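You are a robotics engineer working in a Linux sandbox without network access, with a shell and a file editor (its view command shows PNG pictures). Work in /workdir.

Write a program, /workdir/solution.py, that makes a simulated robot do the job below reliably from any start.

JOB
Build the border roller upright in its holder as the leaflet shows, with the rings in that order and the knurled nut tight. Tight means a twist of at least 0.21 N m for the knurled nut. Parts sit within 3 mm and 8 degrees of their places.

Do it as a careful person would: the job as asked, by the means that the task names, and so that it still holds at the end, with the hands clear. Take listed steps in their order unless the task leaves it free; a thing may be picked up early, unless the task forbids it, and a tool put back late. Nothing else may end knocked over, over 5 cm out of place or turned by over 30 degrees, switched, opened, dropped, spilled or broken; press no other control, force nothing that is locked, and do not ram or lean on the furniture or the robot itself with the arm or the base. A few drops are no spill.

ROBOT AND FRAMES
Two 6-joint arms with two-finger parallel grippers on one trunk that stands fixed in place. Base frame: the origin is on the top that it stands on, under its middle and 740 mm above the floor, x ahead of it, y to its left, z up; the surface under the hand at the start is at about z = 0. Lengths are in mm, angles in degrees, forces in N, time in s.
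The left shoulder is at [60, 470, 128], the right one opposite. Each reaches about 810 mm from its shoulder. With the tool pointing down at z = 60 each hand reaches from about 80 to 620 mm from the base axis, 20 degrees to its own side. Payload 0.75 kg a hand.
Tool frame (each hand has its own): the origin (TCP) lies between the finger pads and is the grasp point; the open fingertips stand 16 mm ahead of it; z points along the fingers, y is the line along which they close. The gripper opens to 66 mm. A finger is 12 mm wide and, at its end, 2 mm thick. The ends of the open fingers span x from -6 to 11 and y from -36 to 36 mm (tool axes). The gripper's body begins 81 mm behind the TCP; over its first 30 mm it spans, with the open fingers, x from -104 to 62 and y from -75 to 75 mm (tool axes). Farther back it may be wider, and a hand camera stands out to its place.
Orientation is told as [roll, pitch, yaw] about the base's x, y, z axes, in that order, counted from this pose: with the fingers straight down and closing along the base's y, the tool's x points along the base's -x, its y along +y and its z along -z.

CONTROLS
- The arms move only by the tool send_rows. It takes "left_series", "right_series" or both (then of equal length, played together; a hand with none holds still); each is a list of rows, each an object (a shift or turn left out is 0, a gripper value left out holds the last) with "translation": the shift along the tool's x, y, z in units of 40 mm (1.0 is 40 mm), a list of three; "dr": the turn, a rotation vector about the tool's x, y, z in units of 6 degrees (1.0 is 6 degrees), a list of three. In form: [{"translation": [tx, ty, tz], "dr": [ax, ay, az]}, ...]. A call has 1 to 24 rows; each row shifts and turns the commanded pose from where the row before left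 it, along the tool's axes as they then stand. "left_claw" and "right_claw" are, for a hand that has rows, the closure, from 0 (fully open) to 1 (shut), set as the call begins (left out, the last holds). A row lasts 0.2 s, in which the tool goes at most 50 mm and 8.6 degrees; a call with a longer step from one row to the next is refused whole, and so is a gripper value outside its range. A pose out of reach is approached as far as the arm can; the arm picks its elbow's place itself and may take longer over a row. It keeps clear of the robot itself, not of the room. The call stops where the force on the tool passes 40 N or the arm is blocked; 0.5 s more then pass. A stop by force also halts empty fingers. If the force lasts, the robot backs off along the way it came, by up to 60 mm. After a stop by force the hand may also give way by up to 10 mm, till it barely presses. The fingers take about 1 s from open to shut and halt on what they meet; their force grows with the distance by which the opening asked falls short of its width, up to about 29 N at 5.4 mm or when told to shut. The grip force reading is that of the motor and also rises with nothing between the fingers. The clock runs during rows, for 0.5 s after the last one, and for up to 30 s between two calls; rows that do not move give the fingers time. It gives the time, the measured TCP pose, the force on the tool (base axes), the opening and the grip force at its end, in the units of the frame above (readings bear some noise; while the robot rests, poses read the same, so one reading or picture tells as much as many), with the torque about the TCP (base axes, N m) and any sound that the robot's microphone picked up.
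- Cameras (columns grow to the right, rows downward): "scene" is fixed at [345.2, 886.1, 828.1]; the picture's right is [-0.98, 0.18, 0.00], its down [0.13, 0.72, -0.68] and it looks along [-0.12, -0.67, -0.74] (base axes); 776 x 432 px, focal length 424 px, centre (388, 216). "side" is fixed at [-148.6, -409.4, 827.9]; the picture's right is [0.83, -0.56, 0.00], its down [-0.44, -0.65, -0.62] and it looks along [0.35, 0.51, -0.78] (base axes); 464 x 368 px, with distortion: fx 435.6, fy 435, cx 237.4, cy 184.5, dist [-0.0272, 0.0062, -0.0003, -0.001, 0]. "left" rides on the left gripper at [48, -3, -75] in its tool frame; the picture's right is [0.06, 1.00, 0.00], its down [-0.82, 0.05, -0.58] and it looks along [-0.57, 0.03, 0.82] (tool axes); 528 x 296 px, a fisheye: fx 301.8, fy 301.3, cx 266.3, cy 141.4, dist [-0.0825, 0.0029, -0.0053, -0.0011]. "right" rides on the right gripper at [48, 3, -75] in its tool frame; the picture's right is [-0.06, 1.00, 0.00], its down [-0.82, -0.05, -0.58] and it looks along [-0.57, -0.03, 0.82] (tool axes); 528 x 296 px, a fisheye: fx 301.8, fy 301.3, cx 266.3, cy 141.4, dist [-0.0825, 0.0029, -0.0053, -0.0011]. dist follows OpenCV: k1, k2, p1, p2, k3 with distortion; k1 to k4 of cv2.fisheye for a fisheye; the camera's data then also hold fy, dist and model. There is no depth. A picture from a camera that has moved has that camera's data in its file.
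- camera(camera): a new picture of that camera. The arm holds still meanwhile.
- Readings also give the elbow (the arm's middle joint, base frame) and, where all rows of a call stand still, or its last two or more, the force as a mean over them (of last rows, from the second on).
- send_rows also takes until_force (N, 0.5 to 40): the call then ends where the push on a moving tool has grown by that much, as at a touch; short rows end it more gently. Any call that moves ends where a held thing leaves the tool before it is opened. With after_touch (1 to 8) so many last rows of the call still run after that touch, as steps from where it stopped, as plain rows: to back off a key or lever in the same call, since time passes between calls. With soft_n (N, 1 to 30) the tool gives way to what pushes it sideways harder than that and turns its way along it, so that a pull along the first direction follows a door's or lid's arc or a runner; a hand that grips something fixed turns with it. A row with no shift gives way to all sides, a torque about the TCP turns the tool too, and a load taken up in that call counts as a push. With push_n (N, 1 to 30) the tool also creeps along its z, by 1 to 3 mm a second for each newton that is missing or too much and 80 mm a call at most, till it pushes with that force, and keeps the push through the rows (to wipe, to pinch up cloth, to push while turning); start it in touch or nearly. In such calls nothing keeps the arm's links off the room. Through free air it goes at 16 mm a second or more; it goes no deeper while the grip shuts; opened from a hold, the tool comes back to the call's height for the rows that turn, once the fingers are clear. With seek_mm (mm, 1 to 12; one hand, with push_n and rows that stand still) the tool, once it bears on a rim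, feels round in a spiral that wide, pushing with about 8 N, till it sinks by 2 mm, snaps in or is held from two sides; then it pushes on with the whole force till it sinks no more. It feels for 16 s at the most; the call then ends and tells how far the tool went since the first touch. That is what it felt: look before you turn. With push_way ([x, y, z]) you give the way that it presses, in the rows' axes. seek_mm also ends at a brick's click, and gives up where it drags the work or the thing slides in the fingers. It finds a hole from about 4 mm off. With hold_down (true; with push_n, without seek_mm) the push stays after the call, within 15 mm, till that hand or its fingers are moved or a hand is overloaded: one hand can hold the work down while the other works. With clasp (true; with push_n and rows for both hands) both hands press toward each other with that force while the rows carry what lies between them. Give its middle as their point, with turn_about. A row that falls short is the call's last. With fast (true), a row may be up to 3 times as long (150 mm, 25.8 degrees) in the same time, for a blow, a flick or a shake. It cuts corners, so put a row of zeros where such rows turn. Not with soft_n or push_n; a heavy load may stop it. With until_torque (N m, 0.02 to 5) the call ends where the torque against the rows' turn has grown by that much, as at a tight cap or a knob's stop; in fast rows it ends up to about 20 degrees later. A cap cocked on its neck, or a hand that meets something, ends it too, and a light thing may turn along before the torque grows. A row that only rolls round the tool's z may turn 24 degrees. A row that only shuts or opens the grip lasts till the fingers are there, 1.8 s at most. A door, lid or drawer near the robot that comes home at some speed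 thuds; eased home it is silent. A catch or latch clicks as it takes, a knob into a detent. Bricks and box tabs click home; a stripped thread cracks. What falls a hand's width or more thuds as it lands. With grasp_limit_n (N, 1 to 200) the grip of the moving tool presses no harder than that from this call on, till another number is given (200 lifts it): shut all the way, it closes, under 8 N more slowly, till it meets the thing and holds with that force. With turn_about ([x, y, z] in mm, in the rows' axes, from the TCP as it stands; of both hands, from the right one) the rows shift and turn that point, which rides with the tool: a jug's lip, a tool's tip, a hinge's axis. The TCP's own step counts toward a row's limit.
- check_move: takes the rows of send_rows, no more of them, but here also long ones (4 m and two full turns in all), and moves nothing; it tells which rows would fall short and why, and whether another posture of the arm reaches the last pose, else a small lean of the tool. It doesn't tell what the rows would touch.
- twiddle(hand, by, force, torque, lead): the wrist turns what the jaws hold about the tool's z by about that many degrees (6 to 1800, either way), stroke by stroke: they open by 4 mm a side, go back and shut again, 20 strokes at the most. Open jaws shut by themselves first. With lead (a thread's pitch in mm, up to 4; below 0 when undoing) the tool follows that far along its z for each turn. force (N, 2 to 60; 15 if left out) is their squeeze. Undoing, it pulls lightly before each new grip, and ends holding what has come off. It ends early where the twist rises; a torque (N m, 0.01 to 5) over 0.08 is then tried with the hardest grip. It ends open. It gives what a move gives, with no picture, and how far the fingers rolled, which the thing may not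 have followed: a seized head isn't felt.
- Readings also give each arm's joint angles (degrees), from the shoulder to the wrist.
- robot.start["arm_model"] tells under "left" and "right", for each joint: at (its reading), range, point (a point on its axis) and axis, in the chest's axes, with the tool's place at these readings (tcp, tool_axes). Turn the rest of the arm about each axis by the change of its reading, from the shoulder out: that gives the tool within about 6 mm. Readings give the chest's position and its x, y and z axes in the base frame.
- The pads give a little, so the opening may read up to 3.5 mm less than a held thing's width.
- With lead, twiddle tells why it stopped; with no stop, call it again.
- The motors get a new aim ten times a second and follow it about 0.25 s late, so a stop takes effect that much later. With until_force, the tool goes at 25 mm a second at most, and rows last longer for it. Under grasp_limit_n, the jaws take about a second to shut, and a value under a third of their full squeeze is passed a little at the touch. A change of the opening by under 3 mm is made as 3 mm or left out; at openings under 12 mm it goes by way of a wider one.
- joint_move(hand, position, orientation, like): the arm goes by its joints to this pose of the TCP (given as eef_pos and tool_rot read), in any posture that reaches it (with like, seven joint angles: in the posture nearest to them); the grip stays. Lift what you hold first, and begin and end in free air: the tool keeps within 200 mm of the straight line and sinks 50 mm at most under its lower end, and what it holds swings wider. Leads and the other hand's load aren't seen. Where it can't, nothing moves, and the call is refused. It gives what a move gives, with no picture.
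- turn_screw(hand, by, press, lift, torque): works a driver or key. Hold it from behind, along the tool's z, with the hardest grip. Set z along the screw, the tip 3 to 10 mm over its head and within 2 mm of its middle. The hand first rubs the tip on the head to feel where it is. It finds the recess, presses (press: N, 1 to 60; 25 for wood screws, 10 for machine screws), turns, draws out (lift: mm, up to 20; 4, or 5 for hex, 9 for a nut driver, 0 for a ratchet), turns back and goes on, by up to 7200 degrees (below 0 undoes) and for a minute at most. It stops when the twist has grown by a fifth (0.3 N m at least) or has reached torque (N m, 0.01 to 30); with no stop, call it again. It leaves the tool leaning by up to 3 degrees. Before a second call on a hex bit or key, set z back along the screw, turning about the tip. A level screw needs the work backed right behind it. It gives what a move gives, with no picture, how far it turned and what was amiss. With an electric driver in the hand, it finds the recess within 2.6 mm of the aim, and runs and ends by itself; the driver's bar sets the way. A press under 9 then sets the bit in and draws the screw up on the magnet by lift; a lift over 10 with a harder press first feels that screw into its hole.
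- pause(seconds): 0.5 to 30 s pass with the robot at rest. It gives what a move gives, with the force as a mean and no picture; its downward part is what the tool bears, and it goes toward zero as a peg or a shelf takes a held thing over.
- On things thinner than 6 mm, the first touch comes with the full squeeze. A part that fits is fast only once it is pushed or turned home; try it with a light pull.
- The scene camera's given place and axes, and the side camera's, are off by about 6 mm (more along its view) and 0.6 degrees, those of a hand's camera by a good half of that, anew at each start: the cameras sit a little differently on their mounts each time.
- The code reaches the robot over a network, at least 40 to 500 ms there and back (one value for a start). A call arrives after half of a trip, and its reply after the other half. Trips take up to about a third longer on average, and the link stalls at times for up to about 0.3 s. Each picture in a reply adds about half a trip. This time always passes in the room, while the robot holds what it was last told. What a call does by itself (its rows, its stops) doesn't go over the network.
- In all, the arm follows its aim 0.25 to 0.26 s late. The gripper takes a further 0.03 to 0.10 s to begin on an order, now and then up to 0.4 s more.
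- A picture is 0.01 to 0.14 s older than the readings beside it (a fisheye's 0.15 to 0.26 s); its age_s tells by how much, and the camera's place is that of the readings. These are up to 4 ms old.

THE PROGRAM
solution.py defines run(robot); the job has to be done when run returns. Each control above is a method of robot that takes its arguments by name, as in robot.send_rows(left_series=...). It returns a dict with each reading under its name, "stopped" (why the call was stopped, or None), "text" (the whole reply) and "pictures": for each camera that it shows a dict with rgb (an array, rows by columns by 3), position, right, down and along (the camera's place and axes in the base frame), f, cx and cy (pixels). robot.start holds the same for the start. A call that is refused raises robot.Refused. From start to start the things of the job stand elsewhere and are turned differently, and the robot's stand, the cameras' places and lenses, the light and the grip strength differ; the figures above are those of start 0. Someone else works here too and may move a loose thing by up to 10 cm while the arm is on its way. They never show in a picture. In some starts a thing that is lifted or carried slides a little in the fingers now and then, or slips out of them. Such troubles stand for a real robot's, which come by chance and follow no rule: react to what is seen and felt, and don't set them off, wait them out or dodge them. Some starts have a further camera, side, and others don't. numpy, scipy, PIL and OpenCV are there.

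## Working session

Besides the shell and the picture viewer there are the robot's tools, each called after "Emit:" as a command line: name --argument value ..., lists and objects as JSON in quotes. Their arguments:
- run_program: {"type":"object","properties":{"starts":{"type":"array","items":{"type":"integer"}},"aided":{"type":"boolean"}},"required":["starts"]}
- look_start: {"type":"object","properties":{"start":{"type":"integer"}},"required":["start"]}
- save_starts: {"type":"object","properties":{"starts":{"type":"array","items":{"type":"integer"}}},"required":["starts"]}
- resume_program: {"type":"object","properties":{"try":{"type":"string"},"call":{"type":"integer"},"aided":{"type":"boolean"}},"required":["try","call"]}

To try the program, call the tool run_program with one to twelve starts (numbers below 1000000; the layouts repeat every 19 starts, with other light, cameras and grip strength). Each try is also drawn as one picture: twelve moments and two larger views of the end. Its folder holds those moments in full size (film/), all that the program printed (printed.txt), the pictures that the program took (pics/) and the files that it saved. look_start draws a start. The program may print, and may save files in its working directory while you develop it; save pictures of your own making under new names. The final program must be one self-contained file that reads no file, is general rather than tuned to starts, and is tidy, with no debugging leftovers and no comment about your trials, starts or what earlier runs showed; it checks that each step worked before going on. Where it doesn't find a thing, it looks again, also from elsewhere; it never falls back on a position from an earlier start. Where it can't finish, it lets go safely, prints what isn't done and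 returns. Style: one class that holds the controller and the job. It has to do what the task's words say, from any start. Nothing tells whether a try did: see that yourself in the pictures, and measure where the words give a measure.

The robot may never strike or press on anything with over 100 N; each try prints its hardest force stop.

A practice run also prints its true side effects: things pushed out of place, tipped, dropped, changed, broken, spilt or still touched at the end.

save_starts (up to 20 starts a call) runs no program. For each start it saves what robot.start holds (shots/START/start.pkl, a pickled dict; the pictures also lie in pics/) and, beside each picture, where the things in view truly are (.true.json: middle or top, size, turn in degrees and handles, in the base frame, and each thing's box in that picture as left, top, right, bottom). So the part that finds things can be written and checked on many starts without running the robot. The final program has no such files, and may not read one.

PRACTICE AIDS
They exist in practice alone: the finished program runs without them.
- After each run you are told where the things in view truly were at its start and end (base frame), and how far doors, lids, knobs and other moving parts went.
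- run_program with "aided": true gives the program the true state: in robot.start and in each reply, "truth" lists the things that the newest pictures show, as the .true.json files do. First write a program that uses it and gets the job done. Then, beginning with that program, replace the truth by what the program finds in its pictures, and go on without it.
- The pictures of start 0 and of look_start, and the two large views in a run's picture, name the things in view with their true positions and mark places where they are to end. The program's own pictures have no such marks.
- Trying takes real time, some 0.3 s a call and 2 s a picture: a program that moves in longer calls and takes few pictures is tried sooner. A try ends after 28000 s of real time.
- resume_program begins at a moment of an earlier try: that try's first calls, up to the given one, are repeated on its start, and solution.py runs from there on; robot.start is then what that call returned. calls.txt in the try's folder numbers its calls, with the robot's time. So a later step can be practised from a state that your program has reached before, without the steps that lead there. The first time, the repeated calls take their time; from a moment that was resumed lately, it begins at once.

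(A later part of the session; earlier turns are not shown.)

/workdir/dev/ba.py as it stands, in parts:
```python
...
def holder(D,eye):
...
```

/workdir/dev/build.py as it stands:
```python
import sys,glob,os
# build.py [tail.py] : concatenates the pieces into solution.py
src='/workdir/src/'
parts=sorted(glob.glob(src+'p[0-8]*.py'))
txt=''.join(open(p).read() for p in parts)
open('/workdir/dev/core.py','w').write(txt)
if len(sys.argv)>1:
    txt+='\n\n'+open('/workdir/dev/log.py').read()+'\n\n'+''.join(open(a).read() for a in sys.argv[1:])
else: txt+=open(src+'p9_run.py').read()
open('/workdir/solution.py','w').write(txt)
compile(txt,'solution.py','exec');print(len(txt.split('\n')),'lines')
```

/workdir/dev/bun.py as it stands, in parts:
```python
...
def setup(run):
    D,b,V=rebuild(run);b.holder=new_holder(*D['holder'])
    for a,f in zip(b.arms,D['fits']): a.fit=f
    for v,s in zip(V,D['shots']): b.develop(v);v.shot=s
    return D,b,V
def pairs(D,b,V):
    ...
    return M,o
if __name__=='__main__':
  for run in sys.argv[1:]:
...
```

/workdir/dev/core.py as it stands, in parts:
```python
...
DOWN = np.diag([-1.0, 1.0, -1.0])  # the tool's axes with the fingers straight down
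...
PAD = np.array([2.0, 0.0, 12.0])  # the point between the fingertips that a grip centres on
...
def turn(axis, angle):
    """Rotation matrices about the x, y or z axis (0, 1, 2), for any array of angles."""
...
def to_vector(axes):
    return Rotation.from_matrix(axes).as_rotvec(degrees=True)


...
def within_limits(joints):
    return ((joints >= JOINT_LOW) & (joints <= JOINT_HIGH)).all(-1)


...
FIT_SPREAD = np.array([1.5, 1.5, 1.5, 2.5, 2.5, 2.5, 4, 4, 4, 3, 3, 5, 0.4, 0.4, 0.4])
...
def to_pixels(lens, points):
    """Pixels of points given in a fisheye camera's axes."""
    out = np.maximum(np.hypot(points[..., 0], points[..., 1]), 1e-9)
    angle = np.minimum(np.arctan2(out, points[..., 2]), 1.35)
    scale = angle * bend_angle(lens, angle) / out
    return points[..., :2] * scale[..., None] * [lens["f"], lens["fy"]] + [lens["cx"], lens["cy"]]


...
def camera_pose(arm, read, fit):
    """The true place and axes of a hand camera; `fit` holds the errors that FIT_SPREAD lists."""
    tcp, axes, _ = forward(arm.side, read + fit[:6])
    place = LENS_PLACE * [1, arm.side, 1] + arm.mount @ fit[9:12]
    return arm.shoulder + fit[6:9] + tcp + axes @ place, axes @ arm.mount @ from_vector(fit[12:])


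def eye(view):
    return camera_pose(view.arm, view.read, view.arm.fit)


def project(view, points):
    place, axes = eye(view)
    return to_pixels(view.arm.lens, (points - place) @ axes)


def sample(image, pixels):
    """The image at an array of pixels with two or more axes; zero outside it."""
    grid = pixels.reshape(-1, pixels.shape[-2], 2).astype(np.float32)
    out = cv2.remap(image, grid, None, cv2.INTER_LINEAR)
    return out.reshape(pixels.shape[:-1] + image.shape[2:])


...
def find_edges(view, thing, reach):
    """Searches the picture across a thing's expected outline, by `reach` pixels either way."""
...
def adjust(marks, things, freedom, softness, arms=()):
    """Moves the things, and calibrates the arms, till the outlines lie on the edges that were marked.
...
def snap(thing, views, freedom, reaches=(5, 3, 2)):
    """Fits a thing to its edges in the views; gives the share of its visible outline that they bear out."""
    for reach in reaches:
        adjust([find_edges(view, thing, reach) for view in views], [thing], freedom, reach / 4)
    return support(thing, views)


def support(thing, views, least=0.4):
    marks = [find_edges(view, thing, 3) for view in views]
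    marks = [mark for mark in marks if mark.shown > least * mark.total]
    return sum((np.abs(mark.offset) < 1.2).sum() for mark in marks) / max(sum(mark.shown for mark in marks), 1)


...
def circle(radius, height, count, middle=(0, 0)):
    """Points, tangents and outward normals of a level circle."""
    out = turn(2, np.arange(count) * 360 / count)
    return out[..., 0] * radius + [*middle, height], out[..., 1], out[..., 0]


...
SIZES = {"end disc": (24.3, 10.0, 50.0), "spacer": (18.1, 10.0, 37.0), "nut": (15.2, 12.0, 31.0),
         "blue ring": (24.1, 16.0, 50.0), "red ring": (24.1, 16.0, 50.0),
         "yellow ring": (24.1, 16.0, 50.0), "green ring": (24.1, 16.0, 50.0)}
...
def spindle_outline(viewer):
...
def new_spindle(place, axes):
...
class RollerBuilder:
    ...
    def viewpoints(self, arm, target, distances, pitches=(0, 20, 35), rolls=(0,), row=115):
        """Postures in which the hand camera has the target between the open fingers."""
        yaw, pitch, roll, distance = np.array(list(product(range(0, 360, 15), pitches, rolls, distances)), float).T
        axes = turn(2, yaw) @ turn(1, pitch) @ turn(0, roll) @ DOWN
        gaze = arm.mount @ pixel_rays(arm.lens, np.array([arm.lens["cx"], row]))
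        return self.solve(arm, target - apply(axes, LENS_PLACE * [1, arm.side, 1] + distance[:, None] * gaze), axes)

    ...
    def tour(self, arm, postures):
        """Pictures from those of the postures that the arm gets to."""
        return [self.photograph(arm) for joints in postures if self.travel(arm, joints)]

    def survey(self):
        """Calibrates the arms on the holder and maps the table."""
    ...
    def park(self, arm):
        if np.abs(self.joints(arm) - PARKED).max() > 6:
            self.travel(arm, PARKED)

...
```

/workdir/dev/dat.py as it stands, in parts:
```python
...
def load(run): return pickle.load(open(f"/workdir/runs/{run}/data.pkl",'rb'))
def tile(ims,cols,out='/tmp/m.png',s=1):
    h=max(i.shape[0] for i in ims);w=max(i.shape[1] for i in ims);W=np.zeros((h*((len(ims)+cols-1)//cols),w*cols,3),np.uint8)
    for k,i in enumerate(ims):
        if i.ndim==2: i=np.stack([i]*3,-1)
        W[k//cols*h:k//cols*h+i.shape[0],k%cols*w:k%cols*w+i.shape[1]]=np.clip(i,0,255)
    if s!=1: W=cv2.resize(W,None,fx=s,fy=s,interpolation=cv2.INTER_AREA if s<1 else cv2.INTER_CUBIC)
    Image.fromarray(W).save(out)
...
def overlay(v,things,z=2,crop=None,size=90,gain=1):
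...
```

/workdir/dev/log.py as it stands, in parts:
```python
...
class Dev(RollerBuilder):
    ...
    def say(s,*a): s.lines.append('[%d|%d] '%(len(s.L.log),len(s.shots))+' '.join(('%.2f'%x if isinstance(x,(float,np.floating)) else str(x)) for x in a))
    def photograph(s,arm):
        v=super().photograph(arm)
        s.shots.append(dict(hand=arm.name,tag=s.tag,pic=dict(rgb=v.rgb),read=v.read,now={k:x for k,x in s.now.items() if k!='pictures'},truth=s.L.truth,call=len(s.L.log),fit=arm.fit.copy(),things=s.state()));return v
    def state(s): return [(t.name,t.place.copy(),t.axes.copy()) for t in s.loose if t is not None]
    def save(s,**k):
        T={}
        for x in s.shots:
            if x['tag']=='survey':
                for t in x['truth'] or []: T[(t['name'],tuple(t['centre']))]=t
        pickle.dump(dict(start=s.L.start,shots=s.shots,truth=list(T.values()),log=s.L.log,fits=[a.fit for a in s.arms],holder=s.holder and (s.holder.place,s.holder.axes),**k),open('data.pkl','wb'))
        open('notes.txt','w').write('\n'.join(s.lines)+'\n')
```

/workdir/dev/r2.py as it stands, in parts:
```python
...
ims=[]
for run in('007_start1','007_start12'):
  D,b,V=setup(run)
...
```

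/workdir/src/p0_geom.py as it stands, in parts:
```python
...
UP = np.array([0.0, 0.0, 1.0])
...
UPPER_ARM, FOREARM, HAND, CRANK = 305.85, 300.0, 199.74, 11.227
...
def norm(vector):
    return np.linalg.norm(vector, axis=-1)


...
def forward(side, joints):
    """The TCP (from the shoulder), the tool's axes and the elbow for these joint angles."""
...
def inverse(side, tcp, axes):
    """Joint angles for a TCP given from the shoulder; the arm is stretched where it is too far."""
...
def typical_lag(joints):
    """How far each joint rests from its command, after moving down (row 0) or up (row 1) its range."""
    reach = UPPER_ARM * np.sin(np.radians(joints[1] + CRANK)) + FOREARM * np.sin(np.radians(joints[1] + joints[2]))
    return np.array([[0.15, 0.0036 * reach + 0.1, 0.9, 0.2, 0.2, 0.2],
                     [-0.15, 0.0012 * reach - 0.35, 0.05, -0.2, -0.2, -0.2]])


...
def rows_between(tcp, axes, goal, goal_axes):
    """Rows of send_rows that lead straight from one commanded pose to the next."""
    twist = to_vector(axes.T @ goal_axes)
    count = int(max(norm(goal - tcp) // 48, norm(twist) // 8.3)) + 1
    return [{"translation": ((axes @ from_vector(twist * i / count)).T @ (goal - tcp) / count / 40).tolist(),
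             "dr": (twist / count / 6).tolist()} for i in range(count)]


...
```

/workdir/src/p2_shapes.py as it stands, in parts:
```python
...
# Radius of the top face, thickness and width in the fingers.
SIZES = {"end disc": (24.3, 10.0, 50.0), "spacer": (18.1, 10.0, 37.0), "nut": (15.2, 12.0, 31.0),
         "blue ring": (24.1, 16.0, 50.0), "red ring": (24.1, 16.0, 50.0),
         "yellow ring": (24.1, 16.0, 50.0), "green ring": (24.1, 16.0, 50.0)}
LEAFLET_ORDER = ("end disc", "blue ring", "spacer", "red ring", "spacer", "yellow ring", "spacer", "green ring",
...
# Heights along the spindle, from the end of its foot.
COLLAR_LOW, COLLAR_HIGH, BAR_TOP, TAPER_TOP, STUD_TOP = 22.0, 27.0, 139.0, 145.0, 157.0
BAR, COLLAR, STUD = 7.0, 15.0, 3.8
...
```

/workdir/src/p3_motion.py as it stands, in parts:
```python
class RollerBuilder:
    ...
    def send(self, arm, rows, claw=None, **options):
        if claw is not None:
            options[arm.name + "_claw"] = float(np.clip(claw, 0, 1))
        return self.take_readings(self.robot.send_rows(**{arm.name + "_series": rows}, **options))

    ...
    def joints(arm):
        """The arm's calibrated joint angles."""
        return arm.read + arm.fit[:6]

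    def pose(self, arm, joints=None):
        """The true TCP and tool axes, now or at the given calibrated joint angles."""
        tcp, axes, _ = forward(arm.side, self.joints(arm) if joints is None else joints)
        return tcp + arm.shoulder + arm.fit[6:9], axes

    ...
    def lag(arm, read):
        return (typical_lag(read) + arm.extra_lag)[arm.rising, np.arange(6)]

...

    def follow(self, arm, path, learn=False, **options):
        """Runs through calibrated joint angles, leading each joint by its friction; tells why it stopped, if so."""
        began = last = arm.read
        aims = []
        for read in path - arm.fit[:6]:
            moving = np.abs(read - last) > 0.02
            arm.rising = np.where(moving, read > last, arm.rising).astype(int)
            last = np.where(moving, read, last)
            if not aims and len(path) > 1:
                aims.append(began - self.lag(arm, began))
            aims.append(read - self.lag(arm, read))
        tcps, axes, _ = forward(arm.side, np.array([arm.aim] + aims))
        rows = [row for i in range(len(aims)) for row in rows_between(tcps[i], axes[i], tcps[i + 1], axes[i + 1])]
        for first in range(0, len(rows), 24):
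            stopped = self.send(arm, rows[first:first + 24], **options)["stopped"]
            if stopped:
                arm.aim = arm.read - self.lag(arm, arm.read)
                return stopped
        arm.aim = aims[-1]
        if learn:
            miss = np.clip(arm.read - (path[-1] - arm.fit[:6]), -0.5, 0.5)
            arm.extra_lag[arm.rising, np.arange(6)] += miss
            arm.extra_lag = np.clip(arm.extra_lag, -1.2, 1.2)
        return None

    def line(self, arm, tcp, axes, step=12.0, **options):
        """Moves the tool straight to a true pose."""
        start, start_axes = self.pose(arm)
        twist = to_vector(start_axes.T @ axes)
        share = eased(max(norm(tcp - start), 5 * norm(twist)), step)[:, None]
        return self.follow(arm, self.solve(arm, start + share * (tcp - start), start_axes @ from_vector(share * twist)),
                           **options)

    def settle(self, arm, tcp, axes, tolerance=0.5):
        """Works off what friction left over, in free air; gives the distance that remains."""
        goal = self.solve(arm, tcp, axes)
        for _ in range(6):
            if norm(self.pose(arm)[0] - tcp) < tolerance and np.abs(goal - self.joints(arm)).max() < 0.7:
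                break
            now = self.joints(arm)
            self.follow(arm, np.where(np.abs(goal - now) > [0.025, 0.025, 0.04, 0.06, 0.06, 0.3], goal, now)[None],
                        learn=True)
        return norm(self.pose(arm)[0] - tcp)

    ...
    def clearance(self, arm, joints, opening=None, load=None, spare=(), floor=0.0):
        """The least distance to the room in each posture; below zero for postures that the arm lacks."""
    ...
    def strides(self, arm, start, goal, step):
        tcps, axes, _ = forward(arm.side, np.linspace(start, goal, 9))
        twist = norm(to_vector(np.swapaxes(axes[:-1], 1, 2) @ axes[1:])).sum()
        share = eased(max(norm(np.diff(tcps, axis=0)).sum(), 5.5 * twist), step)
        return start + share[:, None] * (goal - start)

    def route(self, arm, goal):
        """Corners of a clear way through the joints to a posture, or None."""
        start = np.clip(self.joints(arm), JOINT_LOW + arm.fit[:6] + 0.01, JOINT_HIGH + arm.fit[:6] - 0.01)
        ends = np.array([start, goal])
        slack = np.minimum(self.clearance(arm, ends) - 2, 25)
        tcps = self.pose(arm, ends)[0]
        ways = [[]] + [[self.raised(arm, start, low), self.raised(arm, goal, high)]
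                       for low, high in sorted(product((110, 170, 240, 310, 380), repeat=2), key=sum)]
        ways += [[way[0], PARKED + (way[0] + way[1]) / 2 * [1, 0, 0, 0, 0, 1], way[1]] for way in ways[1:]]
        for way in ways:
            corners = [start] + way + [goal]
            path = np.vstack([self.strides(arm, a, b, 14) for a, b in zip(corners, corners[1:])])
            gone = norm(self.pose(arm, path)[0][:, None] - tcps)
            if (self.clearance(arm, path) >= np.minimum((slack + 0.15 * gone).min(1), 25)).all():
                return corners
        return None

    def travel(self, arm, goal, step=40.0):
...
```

```bash
cd /workdir; cp -r src src_old; python3 - <<'E'
import re
def sub(f,a,b,c=1):
    s=open('src/'+f).read();assert s.count(a)>=1,(f,a);open('src/'+f,'w').write(s.replace(a,b))
sub('p0_geom.py','''    reach = UPPER_ARM * np.sin(np.radians(joints[1] + CRANK)) + FOREARM * np.sin(np.radians(joints[1] + joints[2]))
    return np.array([[0.15, 0.0036 * reach + 0.1, 0.9, 0.2, 0.2, 0.2],
                     [-0.15, 0.0012 * reach - 0.35, 0.05, -0.2, -0.2, -0.2]])
''','''    level = np.sin(np.radians(joints[1] + joints[2]))
    reach = (UPPER_ARM * np.sin(np.radians(joints[1] + CRANK)) + FOREARM * level) / 400
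    sag = np.array([0, reach - 0.13, 0.46 * level, 0, 0, 0])
    return sag + np.outer([1, -1], [0.15, 0.62 * reach + 0.06, 0.33, 0.13, 0.15, 0.12])
''')
sub('p2_shapes.py','''SIZES = {"end disc": (24.3, 10.0, 50.0), "spacer": (18.1, 10.0, 37.0), "nut": (15.2, 12.0, 31.0),
         "blue ring": (24.1, 16.0, 50.0), "red ring": (24.1, 16.0, 50.0),
         "yellow ring": (24.1, 16.0, 50.0), "green ring": (24.1, 16.0, 50.0)}''','''SIZES = {"end disc": (25.1, 10.0, 51.0), "spacer": (18.8, 10.0, 38.0), "nut": (15.05, 12.0, 31.0),
         "blue ring": (24.0, 16.0, 50.0), "red ring": (24.0, 16.0, 50.0),
         "yellow ring": (24.0, 16.0, 50.0), "green ring": (24.0, 16.0, 50.0)}''')
sub('p2_shapes.py','COLLAR_LOW, COLLAR_HIGH, BAR_TOP, TAPER_TOP, STUD_TOP = 22.0, 27.0,','COLLAR_LOW, COLLAR_HIGH, BAR_TOP, TAPER_TOP, STUD_TOP = 24.0, 29.5,')
s=open('src/p3_motion.py').read()
a=s.index('    def follow(');b=s.index('    def line(')
s=s[:a]+'''    def follow(self, arm, path, free=True, **options):
        """Runs through calibrated joint angles, leading each joint by its friction; tells why it stopped, if so.

        What a joint is off by after a move through `free` air corrects the lead that it gets from then on.
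        """
        began = last = arm.read
        aims = []
        for read in path - arm.fit[:6]:
            moving = np.abs(read - last) > 0.02
            arm.rising = np.where(moving, read > last, arm.rising).astype(int)
            last = np.where(moving, read, last)
            if not aims and len(path) > 1:
                aims.append(began - self.lag(arm, began))
            aims.append(read - self.lag(arm, read))
        stopped = self.command(arm, *forward(arm.side, np.array(aims))[:2], **options)
        if free and not stopped:
            miss = np.clip(arm.read - last, -0.8, 0.8) * (last != began)
            gain = np.where(np.arange(2)[:, None] == arm.rising, 0.65, 0.45)
            arm.extra_lag = np.clip(arm.extra_lag + gain * miss, -2, 2)
        return stopped

    def command(self, arm, tcps, axes, **options):
        """Takes the arm's command through poses that are given from its shoulder; tells why it stopped, if so."""
        poses = [forward(arm.side, arm.aim)[:2], *zip(tcps, axes)]
        rows = [row for a, b in zip(poses, poses[1:]) for row in rows_between(*a, *b)]
        for first in range(0, len(rows), 24):
            stopped = self.send(arm, rows[first:first + 24], **options)["stopped"]
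            if stopped:
                arm.aim = arm.read
                return stopped
        arm.aim = inverse(arm.side, *poses[-1])
        return None

'''+s[b:]
s=s.replace('''goal, now)[None],
                        learn=True)''','''goal, now)[None])''')
s=s.replace('''        for way in ways:
            corners = [start] + way + [goal]
            path = np.vstack([self.strides(arm, a, b, 14) for a, b in zip(corners, corners[1:])])
            gone = norm(self.pose(arm, path)[0][:, None] - tcps)
            if (self.clearance(arm, path) >= np.minimum((slack + 0.15 * gone).min(1), 25)).all():
                return corners
        return None
''','''        best, least = None, np.inf
        for way in ways:
            corners = [start] + way + [goal]
            path = np.vstack([self.strides(arm, a, b, 14) for a, b in zip(corners, corners[1:])])
            wanted = np.minimum((slack + 0.15 * norm(self.pose(arm, path)[0][:, None] - tcps)).min(1), 25)
            room = self.clearance(arm, path)
            short = (wanted - room).max()
            if short <= 0:
                return corners
            if short < least and (room > np.minimum(wanted, 10) - 2).all():
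                best, least = corners, short
        return best
''')
open('src/p3_motion.py','w').write(s)
E
cd dev; cat > t4.py <<'E'
def run(robot):
    b=Dev(robot)
    try: exp(b)
    except Exception: b.say(traceback.format_exc());print('CRASH')
    b.save()
def exp(b):
    b.survey();b.say([p.name for p in b.loose],b.holder.place)
    rng=np.random.default_rng(0)
    for arm in b.arms:
        b.tag='close'
        o=b.viewpoints(arm,b.holder.place+15*UP,(130,160,200),(-15,0,15,30,45),(-20,0,20))
        o=o[b.clearance(arm,o,floor=30)>15]
        o=o[rng.choice(len(o),16,replace=False)]
        b.tour(arm,sorted(o,key=lambda q:q[5]))
        b.tag='part'
        for t in sorted([t for t in b.loose if t.name!='spindle' and (t.place[1]>-60 if arm.side<0 else t.place[1]<60)],key=lambda t:t.place[1])[:7]:
            o=b.viewpoints(arm,t.place,(170,),(0,20))
            o=o[b.clearance(arm,o,floor=20)>15]
            if len(o): b.tour(arm,o[[np.argmin(norm(o-b.joints(arm)))]])
        b.park(arm)
E
python3 - <<'E'
s=open('log.py').read()
s=s.replace("fit=arm.fit.copy(),","fit=arm.fit.copy(),rising=arm.rising.copy(),")
open('log.py','w').write(s)
E
python3 build.py t4.py
```

```text
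1062 lines
```

Emit:
run_program --starts '[1,4]' --aided true

```text
start 1: the program ran to its end; ended at 400 s after 241 calls; force stops 0; side effects: none; picture: runs/009_start1/film.png
truly, at the start (base frame, mm): spindle middle [497.0, 263.0, 79.0], turned -85.0 degrees; end disc middle [257.0, -148.0, 5.0], turned 104.0 degrees; dot ring middle [89.0, 122.0, 8.0], turned -79.0 degrees; spacer middle [363.0, 121.0, 5.0], turned 80.0 degrees; diamond ring middle [379.0, -2.0, 8.0], turned 139.0 degrees; spacer middle [283.0, 275.0, 5.0], turned -27.0 degrees; bar ring middle [388.0, -111.0, 8.0], turned -155.0 degrees; spacer middle [315.0, 345.0, 5.0], turned -83.0 degrees; cross ring middle [190.0, 20.0, 8.0], turned 14.0 degrees; end disc middle [220.0, -337.0, 5.0], turned 82.0 degrees; knurled nut middle [333.0, -220.0, 6.0], turned 138.0 degrees; spindle block middle [360.0, 200.0, 16.0], turned -90.0 degrees; leaflet middle [574.0, 3.0, 133.0], turned -88.0 degrees; sealed dye bottle middle [650.0, -350.0, 55.0], turned -93.0 degrees; sealed dye bottle middle [638.0, -415.0, 55.0], turned -92.0 degrees
truly, at the end (base frame, mm): spindle middle [497.0, 263.0, 79.0], turned -85.0 degrees; end disc middle [257.0, -148.0, 5.0], turned 104.0 degrees; dot ring middle [89.0, 122.0, 8.0], turned -79.0 degrees; spacer middle [363.0, 121.0, 5.0], turned 80.0 degrees; diamond ring middle [379.0, -2.0, 8.0], turned 139.0 degrees; spacer middle [283.0, 275.0, 5.0], turned -27.0 degrees; bar ring middle [388.0, -111.0, 8.0], turned -155.0 degrees; spacer middle [315.0, 345.0, 5.0], turned -83.0 degrees; cross ring middle [190.0, 20.0, 8.0], turned 14.0 degrees; end disc middle [220.0, -337.0, 5.0], turned 82.0 degrees; knurled nut middle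 [333.0, -220.0, 6.0], turned 138.0 degrees; spindle block middle [360.0, 200.0, 16.0], turned -90.0 degrees

start 4: the program ran to its end; ended at 406 s after 234 calls; force stops 0; side effects: none; picture: runs/009_start4/film.png
truly, at the start (base frame, mm): spindle middle [428.0, 307.0, 79.0], turned -70.0 degrees; end disc middle [139.0, -118.0, 5.0], turned -52.0 degrees; dot ring middle [121.0, 141.0, 8.0], turned -141.0 degrees; spacer middle [322.0, -375.0, 5.0], turned -78.0 degrees; diamond ring middle [358.0, -174.0, 8.0], turned 35.0 degrees; spacer middle [470.0, 237.0, 5.0], turned 69.0 degrees; bar ring middle [468.0, -392.0, 8.0], turned 74.0 degrees; spacer middle [210.0, 212.0, 5.0], turned 114.0 degrees; cross ring middle [210.0, 310.0, 8.0], turned -88.0 degrees; end disc middle [401.0, -264.0, 5.0], turned -76.0 degrees; knurled nut middle [547.0, -295.0, 6.0], turned 10.0 degrees; spindle block middle [410.0, 150.0, 16.0], turned -90.0 degrees; leaflet middle [610.0, -31.0, 133.0], turned -91.0 degrees
truly, at the end (base frame, mm): spindle middle [428.0, 307.0, 79.0], turned -70.0 degrees; end disc middle [139.0, -118.0, 5.0], turned -52.0 degrees; dot ring middle [121.0, 141.0, 8.0], turned -141.0 degrees; spacer middle [322.0, -375.0, 5.0], turned -78.0 degrees; diamond ring middle [358.0, -174.0, 8.0], turned 35.0 degrees; spacer middle [470.0, 237.0, 5.0], turned 69.0 degrees; bar ring middle [468.0, -392.0, 8.0], turned 74.0 degrees; spacer middle [210.0, 212.0, 5.0], turned 114.0 degrees; cross ring middle [210.0, 310.0, 8.0], turned -88.0 degrees; end disc middle [401.0, -264.0, 5.0], turned -76.0 degrees; knurled nut middle [547.0, -295.0, 6.0], turned 10.0 degrees
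```

```bash
cd /workdir/dev; cat > k3.py <<'E'
from bun import *
import core,sys
def getmarks(b,V,things,hv,reach):
    M=[find_edges(v,t,reach) for t in things for v in t.vs]+[find_edges(v,b.holder,reach) for v in hv]
    return [m for m in M if m.shown>.5*m.total and len(m.points)>.7*m.shown and norm(eye(m.view)[0]-m.thing.place)<420]
def feats(v):
    q=v.read0;tcp,R,el=forward(v.arm.side,q);level=np.sin(np.radians(q[1]+q[2]));up=np.sin(np.radians(q[1]+CRANK))
    F=np.zeros((6,12))
    F[1,0]=(up+level)-1.4;F[2,1]=level-.9;F[4,2]=np.sin(np.radians(q[1]+q[2]+q[4]))
    F[3,3]=np.sin(np.radians(q[3]))*np.sin(np.radians(q[4]))
    F[np.arange(6),4+np.arange(6)]=v.shot['rising']*2-1
    F[4,10]=R[2,0]*0+ (R[:,0]@np.array([np.cos(np.radians(v.arm.side*q[0])),np.sin(np.radians(v.arm.side*q[0])),0]))
    F[5,11]=R[2,1]
    return F
def solve(b,V,things,M,use,fixed=True):
    vs=list({id(m.view):m.view for m in M}.values());H=b.holder;kinds=['end disc','spacer','nut','ring']
    kid=lambda t:kinds.index(t.name.split()[-1] if 'ring' in t.name else t.name)
    def res(x,full=False):
        for i,a in enumerate(b.arms): a.fit=x[15*i:15*i+15]*FIT_SPREAD*2;a.ex=x[30+12*i:42+12*i]*use
        for v in V: v.read=v.read0+v.F@v.arm.ex
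        for i,t in enumerate(things): t.place=t.p0+[*x[58+2*i:60+2*i]*.3,0]
        E={id(v):eye(v) for v in vs};o=[]
        for m in M:
            P=m.points if m.thing is H else m.points*(1+np.array([1,1,0])*x[54+kid(m.thing)]*.03)
            p,R=E[id(m.view)];o.append(((to_pixels(m.view.arm.lens,(P@m.thing.axes.T+m.thing.place-p)@R)-m.pixels)*m.across).sum(1))
        if full: return o
        o=np.concatenate(o)/.5;return np.r_[np.sign(o)*np.sqrt(np.log1p(o*o))*.5,x]
    x=np.r_[b.arms[0].fit/FIT_SPREAD/2,b.arms[1].fit/FIT_SPREAD/2,np.zeros(28+2*len(things))];r=least_squares(res,x,max_nfev=8);o=res(r.x,True)
    return r.cost,o,[round(SIZES[k if k!='ring' else 'red ring'][0]*(1+.03*s),2) for k,s in zip(kinds,r.x[54:58])]
def prepare(run):
    D,b,V=setup(run)
    for v in V: v.read0=v.read.copy();v.F=feats(v)
    things=pairs(D,b,V)
    for t in things: t.p0=t.place.copy()
    hv=[v for v in V if v.tag=='close' or support(b.holder,[v])>.6]
    return D,b,V,things,hv
if __name__=='__main__':
  for run in sys.argv[1:]:
    D,b,V,things,hv=prepare(run)
    for a in b.arms: print(a.fit)
    for reach in(8,4,2.5): M=getmarks(b,V,things,hv,reach);c,o,rad=solve(b,V,things,M,np.zeros(12))
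    M=getmarks(b,V,things,hv,2.5)
    for name,use in(('none',[0]*12),('flex',[1]*4+[0]*6+[1,1]),('back',[0]*4+[1]*6+[0,0]),('all',[1]*12)):
        c,o,rad=solve(b,V,things,M,np.array(use));print(name,round(c,1),np.median(np.abs(np.concatenate(o))).round(3),rad)
        for a in b.arms: print('  ',a.fit,a.ex)
    pickle.dump([(a.fit,a.ex) for a in b.arms],open(f'/tmp/ref_{run}.pkl','wb'))
E
(python3 k3.py 009_start1 > /tmp/a1.txt &  python3 k3.py 009_start4 > /tmp/a2.txt; wait); cat /tmp/a1.txt /tmp/a2.txt
```

```text
[ 1.06  0.04 -0.69 -1.81  0.83  2.41 -1.17  0.94 -0.72 -0.65 -0.04 -0.32 -0.3   0.06 -0.02]
[-1.64  0.34 -1.03  3.54  4.3   0.92  1.17 -0.94 -1.7  -0.13 -1.83 -3.69 -0.32  0.03  0.05]
none 768.1 0.294 [np.float64(25.17), np.float64(18.59), np.float64(15.1), np.float64(24.12)]
   [ 1.21 -0.28 -0.69 -1.76  0.86  2.52  0.01  2.04 -3.05 -0.57 -0.64 -0.7  -0.37 -0.01 -0.07] [ 0. -0.  0. -0. -0.  0.  0.  0.  0.  0.  0.  0.]
   [-1.55 -0.12 -0.58  3.36  4.05  0.86  0.97 -1.45 -0.97 -0.98 -2.31 -2.46 -0.3   0.15  0.14] [-0.  0.  0.  0. -0. -0. -0. -0. -0.  0.  0.  0.]
flex 737.8 0.275 [np.float64(25.17), np.float64(18.58), np.float64(15.12), np.float64(24.13)]
   [ 1.18 -0.24 -0.68 -1.76  0.81  2.49 -0.2   2.04 -2.27 -0.57 -0.77 -0.4  -0.36 -0.01 -0.07] [-0.06  0.22  0.05 -0.06  0.   -0.    0.    0.    0.    0.   -0.02 -0.09]
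   [-1.54 -0.15 -0.58  3.35  4.07  0.86  0.96 -1.45 -1.33 -1.01 -2.29 -2.44 -0.33  0.17  0.15] [ 0.02 -0.31  0.02  0.02  0.    0.    0.   -0.   -0.    0.   -0.07 -0.11]
back 752.1 0.289 [np.float64(25.18), np.float64(18.59), np.float64(15.13), np.float64(24.12)]
   [ 1.2  -0.27 -0.7  -1.76  0.87  2.53 -0.08  2.01 -3.06 -0.57 -0.66 -0.7  -0.38 -0.01 -0.08] [-0.   -0.    0.    0.    0.   -0.01  0.   -0.    0.   -0.03 -0.    0.  ]
   [-1.57 -0.13 -0.6   3.35  4.06  0.86  0.76 -1.36 -1.21 -0.97 -2.27 -2.56 -0.3   0.15  0.13] [ 0.    0.   -0.    0.   -0.01  0.01  0.01  0.01 -0.   -0.01 -0.    0.  ]
all 729.7 0.275 [np.float64(25.17), np.float64(18.58), np.float64(15.13), np.float64(24.13)]
   [ 1.17 -0.25 -0.67 -1.76  0.81  2.49 -0.27  1.96 -2.15 -0.57 -0.78 -0.3  -0.35 -0.01 -0.07] [-0.04  0.24  0.08 -0.08  0.    0.    0.01 -0.    0.01 -0.02 -0.02 -0.09]
   [-1.55 -0.14 -0.6   3.35  4.08  0.86  0.83 -1.42 -1.48 -1.02 -2.22 -2.56 -0.32  0.16  0.15] [ 0.02 -0.32  0.01  0.02 -0.01  0.01  0.01  0.   -0.   -0.   -0.06 -0.09]
[-1.36  0.15 -0.21  4.19  1.04 -0.92  0.59  1.88  2.43 -0.69 -1.49 -1.29 -0.16  0.18  0.17]
[ 0.01  0.04  0.09  0.51 -0.06 -1.44 -0.59 -1.88  1.33 -0.17  1.23  0.56 -0.14  0.05 -0.01]
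none 353.9 0.216 [np.float64(25.26), np.float64(18.46), np.float64(15.24), np.float64(24.09)]
   [-1.26 -0.35 -0.01  4.07  0.97 -0.78  0.41  2.43  0.03 -1.88 -0.44 -0.43  0.04  0.25  0.23] [-0.  0.  0. -0.  0. -0. -0. -0. -0.  0. -0. -0.]
   [-0.07  0.09  0.01  0.52 -0.05 -1.47 -1.33 -1.94  0.76  0.06  1.85 -0.66 -0.04 -0.02 -0.06] [-0. -0. -0.  0.  0. -0.  0.  0.  0. -0.  0. -0.]
flex 337.3 0.211 [np.float64(25.26), np.float64(18.47), np.float64(15.23), np.float64(24.09)]
   [-1.27 -0.5   0.1   4.08  1.01 -0.79  0.56  1.88 -0.85 -1.89 -0.36 -0.7   0.02  0.27  0.24] [ 0.12 -0.12 -0.09  0.01 -0.   -0.    0.    0.    0.   -0.    0.01 -0.04]
   [-0.07  0.06  0.    0.52 -0.02 -1.46 -1.31 -1.89 -0.21  0.09  2.21 -1.24 -0.05 -0.02 -0.06] [ 0.04 -0.02 -0.11  0.14 -0.    0.    0.   -0.    0.   -0.    0.   -0.16]
back 346.6 0.207 [np.float64(25.26), np.float64(18.47), np.float64(15.24), np.float64(24.1)]
   [-1.25 -0.35 -0.02  4.08  0.98 -0.74  0.53  2.45 -0.14 -1.86 -0.41 -0.56  0.04  0.25  0.23] [-0.   -0.   -0.    0.   -0.01  0.    0.   -0.01  0.01 -0.04 -0.    0.  ]
   [-0.07  0.08  0.02  0.51 -0.06 -1.46 -1.35 -1.91  0.7   0.07  1.84 -0.7  -0.04 -0.02 -0.06] [-0.    0.    0.   -0.    0.   -0.01 -0.01  0.01 -0.01 -0.02 -0.   -0.  ]
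all 329.8 0.202 [np.float64(25.26), np.float64(18.48), np.float64(15.23), np.float64(24.09)]
   [-1.26 -0.48  0.07  4.08  1.01 -0.76  0.62  1.97 -0.81 -1.87 -0.37 -0.76  0.01  0.26  0.23] [ 0.13 -0.15 -0.05  0.   -0.01 -0.   -0.   -0.01  0.   -0.04 -0.   -0.07]
   [-0.07  0.05  0.01  0.51 -0.02 -1.45 -1.28 -1.89 -0.36  0.08  2.24 -1.31 -0.05 -0.03 -0.06] [ 0.04 -0.03 -0.13  0.15  0.   -0.   -0.01  0.01 -0.01 -0.04  0.01 -0.18]
```

```bash
cd /workdir/dev; cat > k4.py <<'E'
from k3 import *
for run in sys.argv[1:]:
    D,b,V,things,hv=prepare(run);ref=pickle.load(open(f'/tmp/ref_{run}.pkl','rb'));H0=(b.holder.place.copy(),b.holder.axes.copy())
    def judge(name):
        out=[]
        for a,(f,ex) in zip(b.arms,ref):
            E=[];Z=[]
            for places,acc in(([b.holder.place+175*UP,b.holder.place+100*UP],E),([t.place+15*UP for t in things],Z)):
              for P in places:
                for yaw in range(0,360,45):
                    q=b.solve(a,P,turn(2,yaw)@DOWN)
                    if not within_limits(q): continue
                    v=SimpleNamespace(arm=a,read0=q-a.fit[:6],shot=dict(rising=np.full(6,.5)));rd=v.read0+feats(v)@ex
                    p1,R1=camera_pose(a,v.read0,a.fit);p2,R2=camera_pose(a,rd,f)
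                    tcp,R=b.pose(a,q);pad=tcp+R@PAD;loc=(pad-p1)@R1
                    if acc is E: acc.append((pad-b.holder.place)@b.holder.axes-(p2+R2@loc-H0[0])@H0[1])
                    else:
                        t2,A2,_=forward(a.side,rd+f[:6]);acc.append(pad[2]-(t2+a.shoulder+f[6:9]+A2@PAD)[2])
            E=np.array(E);out.append('%s hover %s sd %s graspz %.1f..%.1f'%(a.name,E.mean(0).round(1),E.std(0).round(1),min(Z),max(Z)))
        print(name.ljust(10),*out,sep=' | ')
    def reset():
        for a,f in zip(b.arms,D['fits']): a.fit=f.copy()
        b.holder.place,b.holder.axes=H0[0].copy(),H0[1].copy()
    reset();judge('survey')
    sv=[v for v in hv if v.tag=='survey'];rng=np.random.default_rng(0)
    for n in(4,4,6,6,16):
        reset();cl=[v for a in b.arms for v in rng.permutation([v for v in V if v.tag=='close' and v.arm is a])[:n]]
        for reach in(6,4,2.5,2): adjust([find_edges(v,b.holder,reach) for v in sv+cl],[b.holder],(30,30,0,0,0,10),reach/4,b.arms)
        judge('close%d'%n)
        if n==6:
            ids=set(map(id,[v for v in V if v.tag=='survey']+cl));t0=time.time()
            for t in things: t.place=t.p0.copy();t.use=[v for v in t.vs if id(v) in ids and norm(eye(v)[0]-t.place)<420]
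            for reach in(4,2.5):
                M=[find_edges(v,b.holder,reach) for v in sv+cl]+[find_edges(v,t,reach) for t in things for v in t.use]
                adjust([m for m in M if m.shown>.5*m.total],[b.holder]+things,(30,30,0,0,0,10),reach/4,b.arms)
            judge('+parts %ds'%(time.time()-t0))
E
(python3 k4.py 009_start1 > /tmp/a1.txt 2>&1 &  python3 k4.py 009_start4 > /tmp/a2.txt 2>&1; wait); cat /tmp/a1.txt /tmp/a2.txt
```

```text
survey     | left hover [ 0.1 -0.6 -0.4] sd [0.4 0.4 0. ] graspz -1.4..0.0 | right hover [ 0.5  0.6 -1.6] sd [0.5 0.5 0. ] graspz -3.0..-0.1
close4     | left hover [ 0.1 -0.2 -0.3] sd [0.1 0.1 0. ] graspz -0.9..-0.5 | right hover [ 0.4  0.2 -0.5] sd [0.1 0.  0. ] graspz -0.6..3.0
close4     | left hover [-0.  -0.1  0. ] sd [0.  0.1 0. ] graspz -0.7..-0.6 | right hover [ 0.3  0.3 -0.3] sd [0.1 0.2 0. ] graspz -0.3..3.3
close6     | left hover [ 0.1 -0.1 -0. ] sd [0.1 0.1 0. ] graspz -0.6..-0.5 | right hover [ 0.4  0.2 -0.4] sd [0.1 0.2 0. ] graspz -0.3..3.2
+parts 19s | left hover [ 0.1 -0.2 -0. ] sd [0.1 0.1 0. ] graspz -0.8..-0.4 | right hover [ 0.3 -0.2 -0.2] sd [0.1 0.2 0. ] graspz 0.5..1.1
close6     | left hover [ 0.  -0.1  0. ] sd [0.1 0.1 0. ] graspz -0.4..-0.4 | right hover [ 0.1  0.5 -0.3] sd [0.  0.2 0. ] graspz -0.2..2.9
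+parts 19s | left hover [ 0.  -0.2  0. ] sd [0.1 0.1 0. ] graspz -0.6..-0.3 | right hover [-0.   0.  -0.2] sd [0.1 0.2 0. ] graspz 0.1..1.2
close16    | left hover [ 0.1 -0.2  0.1] sd [0.1 0.1 0. ] graspz -0.7..-0.4 | right hover [ 0.1  0.1 -0.3] sd [0.  0.2 0. ] graspz 0.1..2.1
survey     | left hover [ 0.8 -0.5 -0.9] sd [1. 1. 0.] graspz -1.2..1.6 | right hover [-0.   0.3 -0.6] sd [0.3 0.3 0. ] graspz 1.4..1.5
close4     | left hover [ 0.3 -0.2 -0. ] sd [0.1 0.1 0. ] graspz 0.1..1.8 | right hover [0.2 0.3 0.1] sd [0.1 0.2 0. ] graspz 1.4..2.0
close4     | left hover [ 0.2 -0.2 -0.2] sd [0.1 0.1 0. ] graspz 0.0..2.0 | right hover [0.2 0.4 0.1] sd [0.2 0.2 0. ] graspz 1.3..2.2
close6     | left hover [ 0.2 -0.3 -0. ] sd [0.1 0.2 0. ] graspz 0.0..2.3 | right hover [0.2 0.3 0. ] sd [0.1 0.1 0. ] graspz 1.2..2.0
+parts 8s  | left hover [ 0.1 -0.1  0.2] sd [0.1 0.1 0. ] graspz 0.4..1.6 | right hover [ 0.1  0.2 -0.1] sd [0.1 0.1 0. ] graspz 1.2..1.8
close6     | left hover [ 0.1 -0.2 -0.2] sd [0.2 0.2 0. ] graspz 0.1..2.0 | right hover [0.4 0.5 0.1] sd [0.1 0.2 0. ] graspz 0.9..1.9
+parts 15s | left hover [ 0.  0. -0.] sd [0.1 0.1 0. ] graspz 0.4..1.5 | right hover [0.3 0.3 0.1] sd [0.1 0.1 0. ] graspz 1.0..1.6
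close16    | left hover [ 0.1 -0.2  0. ] sd [0.1 0.1 0. ] graspz 0.2..1.5 | right hover [0.1 0.2 0.1] sd [0.1 0.1 0. ] graspz 0.9..1.5
```

```bash
cd /workdir/dev; cat > r3.py <<'E'
from bun import *
ims=[]
D,b,V=setup('007_start1')
for i in (31,33,34,35,36):
    v=V[i];t=[t for t in v.shot['truth'] if t['name']=='spindle'][0];print(t)
    tcp,R=b.pose(v.arm,v.read+v.arm.fit[:6])
    A=R@DOWN;s=new_spindle(tcp+R@PAD-A@[0,0,80],A);p0=s.place.copy()
    sc=snap(s,[v],(3,3,3,1,1,1),(8,4,2.5));print(i,sc,tcp,(s.place+s.axes[:,2]*78.5),(s.place+s.axes[:,2]*78.5-tcp)@R,to_vector(s.axes@A.T)@R)
    im=overlay(v,[s]+([b.holder] if i>33 else []),3,gain=1.2);ims.append(im[:,560:1000])
tile(ims,5,s=.9)
E
python3 r3.py
```

```text
{'name': 'spindle', 'centre': [497.0, 263.0, 79.0], 'size': [30.0, 30.0, 157.0], 'yaw': -85.0, 'tilt': 0, 'foot_top_z': [0.0, 157.0]}
31 0.7619047619047619 [492.91 267.43  92.16] [493.58 264.73  75.04] [ 2.76 -0.32 17.12] [ 0.35 -2.   -0.08]
{'name': 'spindle', 'centre': [495.0, 263.0, 105.0], 'size': [30.0, 30.0, 157.0], 'yaw': -82.0, 'tilt': 0, 'foot_top_z': [26.0, 183.0]}
33 0.84 [491.51 266.88 118.23] [492.12 262.87  98.31] [ 4.16 -0.17 19.9 ] [-0.07 -4.14  0.15]
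{'name': 'spindle', 'centre': [281.0, 47.0, 123.0], 'size': [30.0, 30.0, 157.0], 'yaw': -90.0, 'tilt': 1, 'foot_top_z': [44.0, 202.0]}
34 0.9767441860465116 [275.56  53.34 134.53] [275.55  49.14 123.26] [ 4.13  0.   11.29] [ 0.57 -0.11 -0.26]
{'name': 'spindle', 'centre': [280.0, 47.0, 96.0], 'size': [30.0, 30.0, 157.0], 'yaw': -90.0, 'tilt': 2, 'foot_top_z': [16.0, 175.0]}
35 0.9024390243902439 [275.43  53.02 106.92] [275.46  49.21  95.27] [ 3.88 -0.03 11.62] [-0.21 -2.61 -0.34]
{'name': 'spindle', 'centre': [280.0, 50.0, 89.0], 'size': [30.0, 30.0, 157.0], 'yaw': -90.0, 'tilt': 0, 'foot_top_z': [10.0, 167.0]}
36 0.953125 [275.44  53.12 106.72] [275.19  51.8   89.76] [ 1.46  0.32 16.95] [ 0.31  0.37 -0.27]
```

View /tmp/m.png

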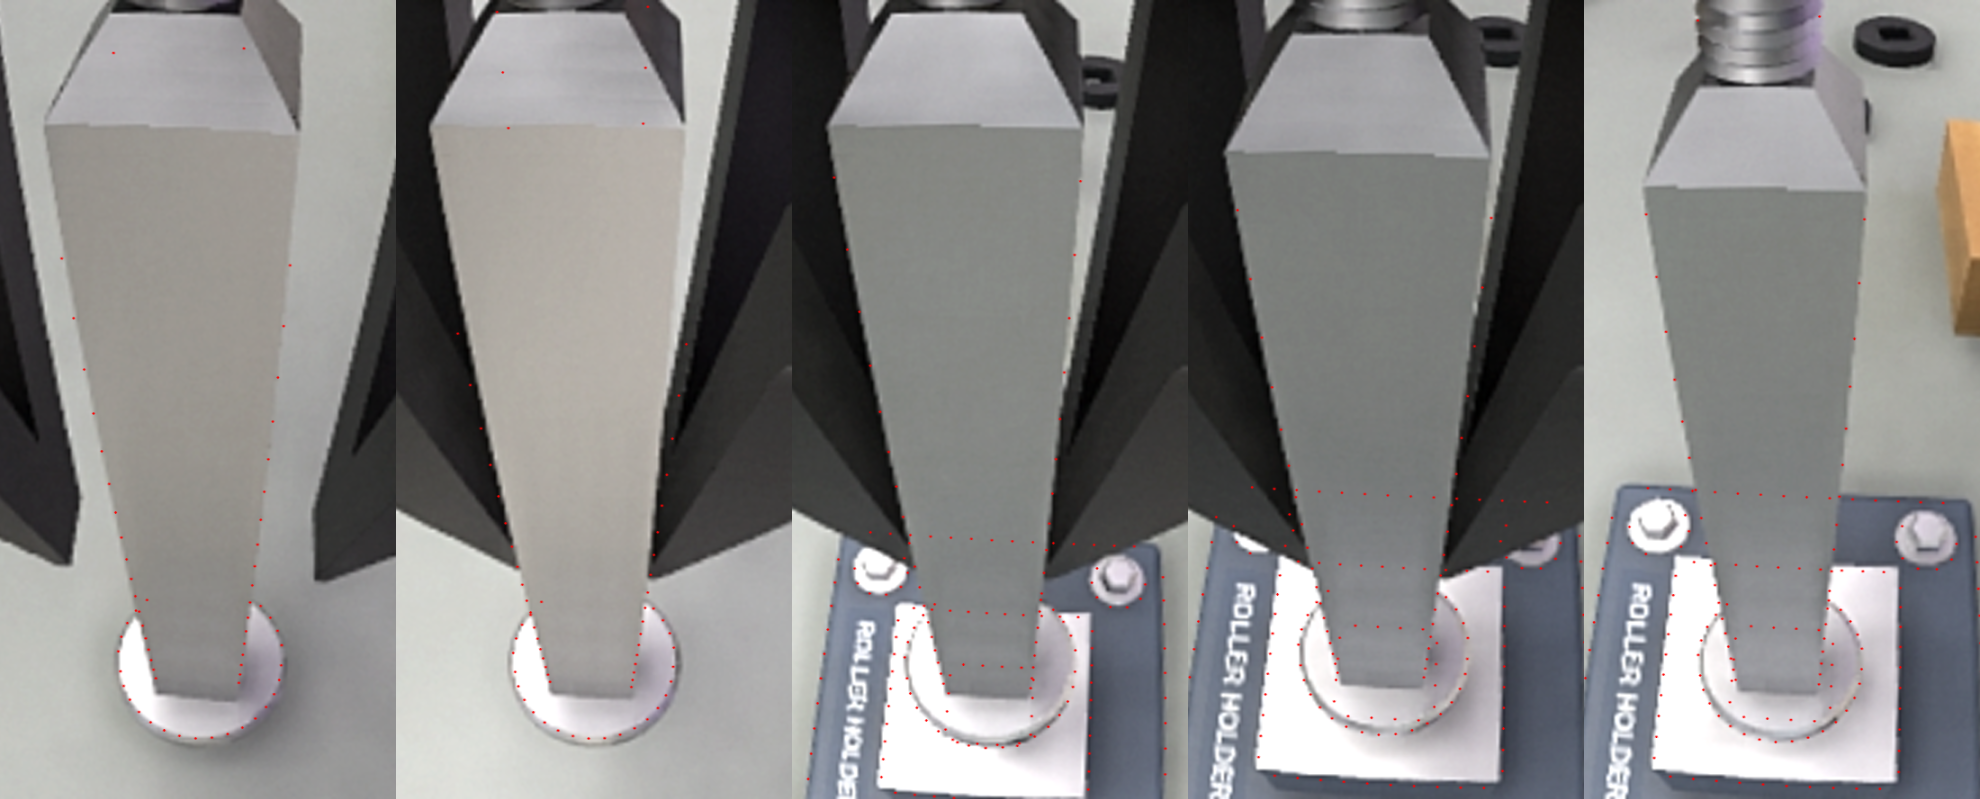

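```bash
cd /workdir/dev; cat > r4.py <<'E'
from bun import *
ims=[]
for run,ids in(('007_start1',(30,31,36,37)),('007_start12',(30,31,36,37))):
  D,b,V=setup(run)
  for i in ids:
    v=V[i];t=[t for t in v.shot['truth'] if t['name']=='spindle'][0]
    blk=[t for t in D['truth'] if t['name']=='spindle block'][0];h=np.array(blk['centre'])*[1,1,0]-[80,150,0]
    p=b.holder.axes@(np.array(t['centre'])-h)+b.holder.place;p[2]=0 if t['centre'][2]<80 else 10.4
    s=new_spindle(p,b.holder.axes@turn(2,t['yaw']))
    def bar(viewer):
        P,T=spindle_outline(viewer);k=(T[:,2]>.9)&(P[:,2]<BAR_TOP);return P[k],T[k]
    s.outline=bar;sc=snap(s,[v],(10,10,0,0,0,2),(16,8,4,2.5))
    e=(eye(v)[0]-s.place)@s.axes;k=np.argmax(np.abs(e[:2]));n=np.zeros(3);n[k]=np.sign(e[k]);u=np.cross(UP,n)
    print(run,i,sc,s.place-p,e)
    # front face rectified, and collar plane
    zz,uu=np.meshgrid(np.arange(162,15,-.125),np.arange(-18,18,.125),indexing='ij')
    dep=np.interp(zz,[0,138,145,160],[7,7,4,4])
    G=(zz[...,None]*UP+uu[...,None]*u+dep[...,None]*n)@s.axes.T+s.place
    im=sample(v.rgb,project(v,G)).copy()
    for z in range(20,161,5):
        r=int((162-z)*8);im[r,:20 if z%10 else 40]=(255,0,0)
        if z%10==0: cv2.putText(im,str(z),(2,r-3),0,.5,(255,0,0))
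    ims.append(np.vstack([im[:300],im[-200:]]))
    aa,uu=np.meshgrid(np.arange(-18,18,.125),np.arange(-18,18,.125),indexing='ij')
    G=(29.5*UP+uu[...,None]*u+aa[...,None]*n)@s.axes.T+s.place;im=sample(v.rgb,project(v,G)).copy()
    for a in np.arange(0,6.28,.15): cv2.circle(im,(int(144+120*np.cos(a)),int(144+120*np.sin(a))),1,(255,0,0),-1)
    im[200,80:95]=(255,0,0)
    ims[-1]=np.vstack([ims[-1],im])
tile(ims,8,s=.85)
E
python3 r4.py
```

```text
007_start1 30 0.9444444444444444 [-1.62  1.76  0.  ] [ 47.96   3.24 220.15]
007_start1 31 0.6129032258064516 [ 2.67 -8.03  0.  ] [ 32.62   1.77 166.49]
007_start1 36 0.6944444444444444 [-1.1   0.58  0.  ] [ 46.44   3.85 170.26]
007_start1 37 0.9444444444444444 [-1.12  0.91  0.  ] [ 45.88   4.65 265.64]
007_start12 30 0.9705882352941176 [ 0.97 -0.44  0.  ] [  4.47 111.08 176.83]
007_start12 31 0.9444444444444444 [ 0.92 -1.34  0.  ] [ -0.1   85.08 130.48]
007_start12 36 0.9705882352941176 [0.59 0.06 0.  ] [ -3.98  84.03 138.89]
007_start12 37 0.9615384615384616 [ 0.7  -0.53  0.  ] [ -3.74 132.42 219.2 ]
```

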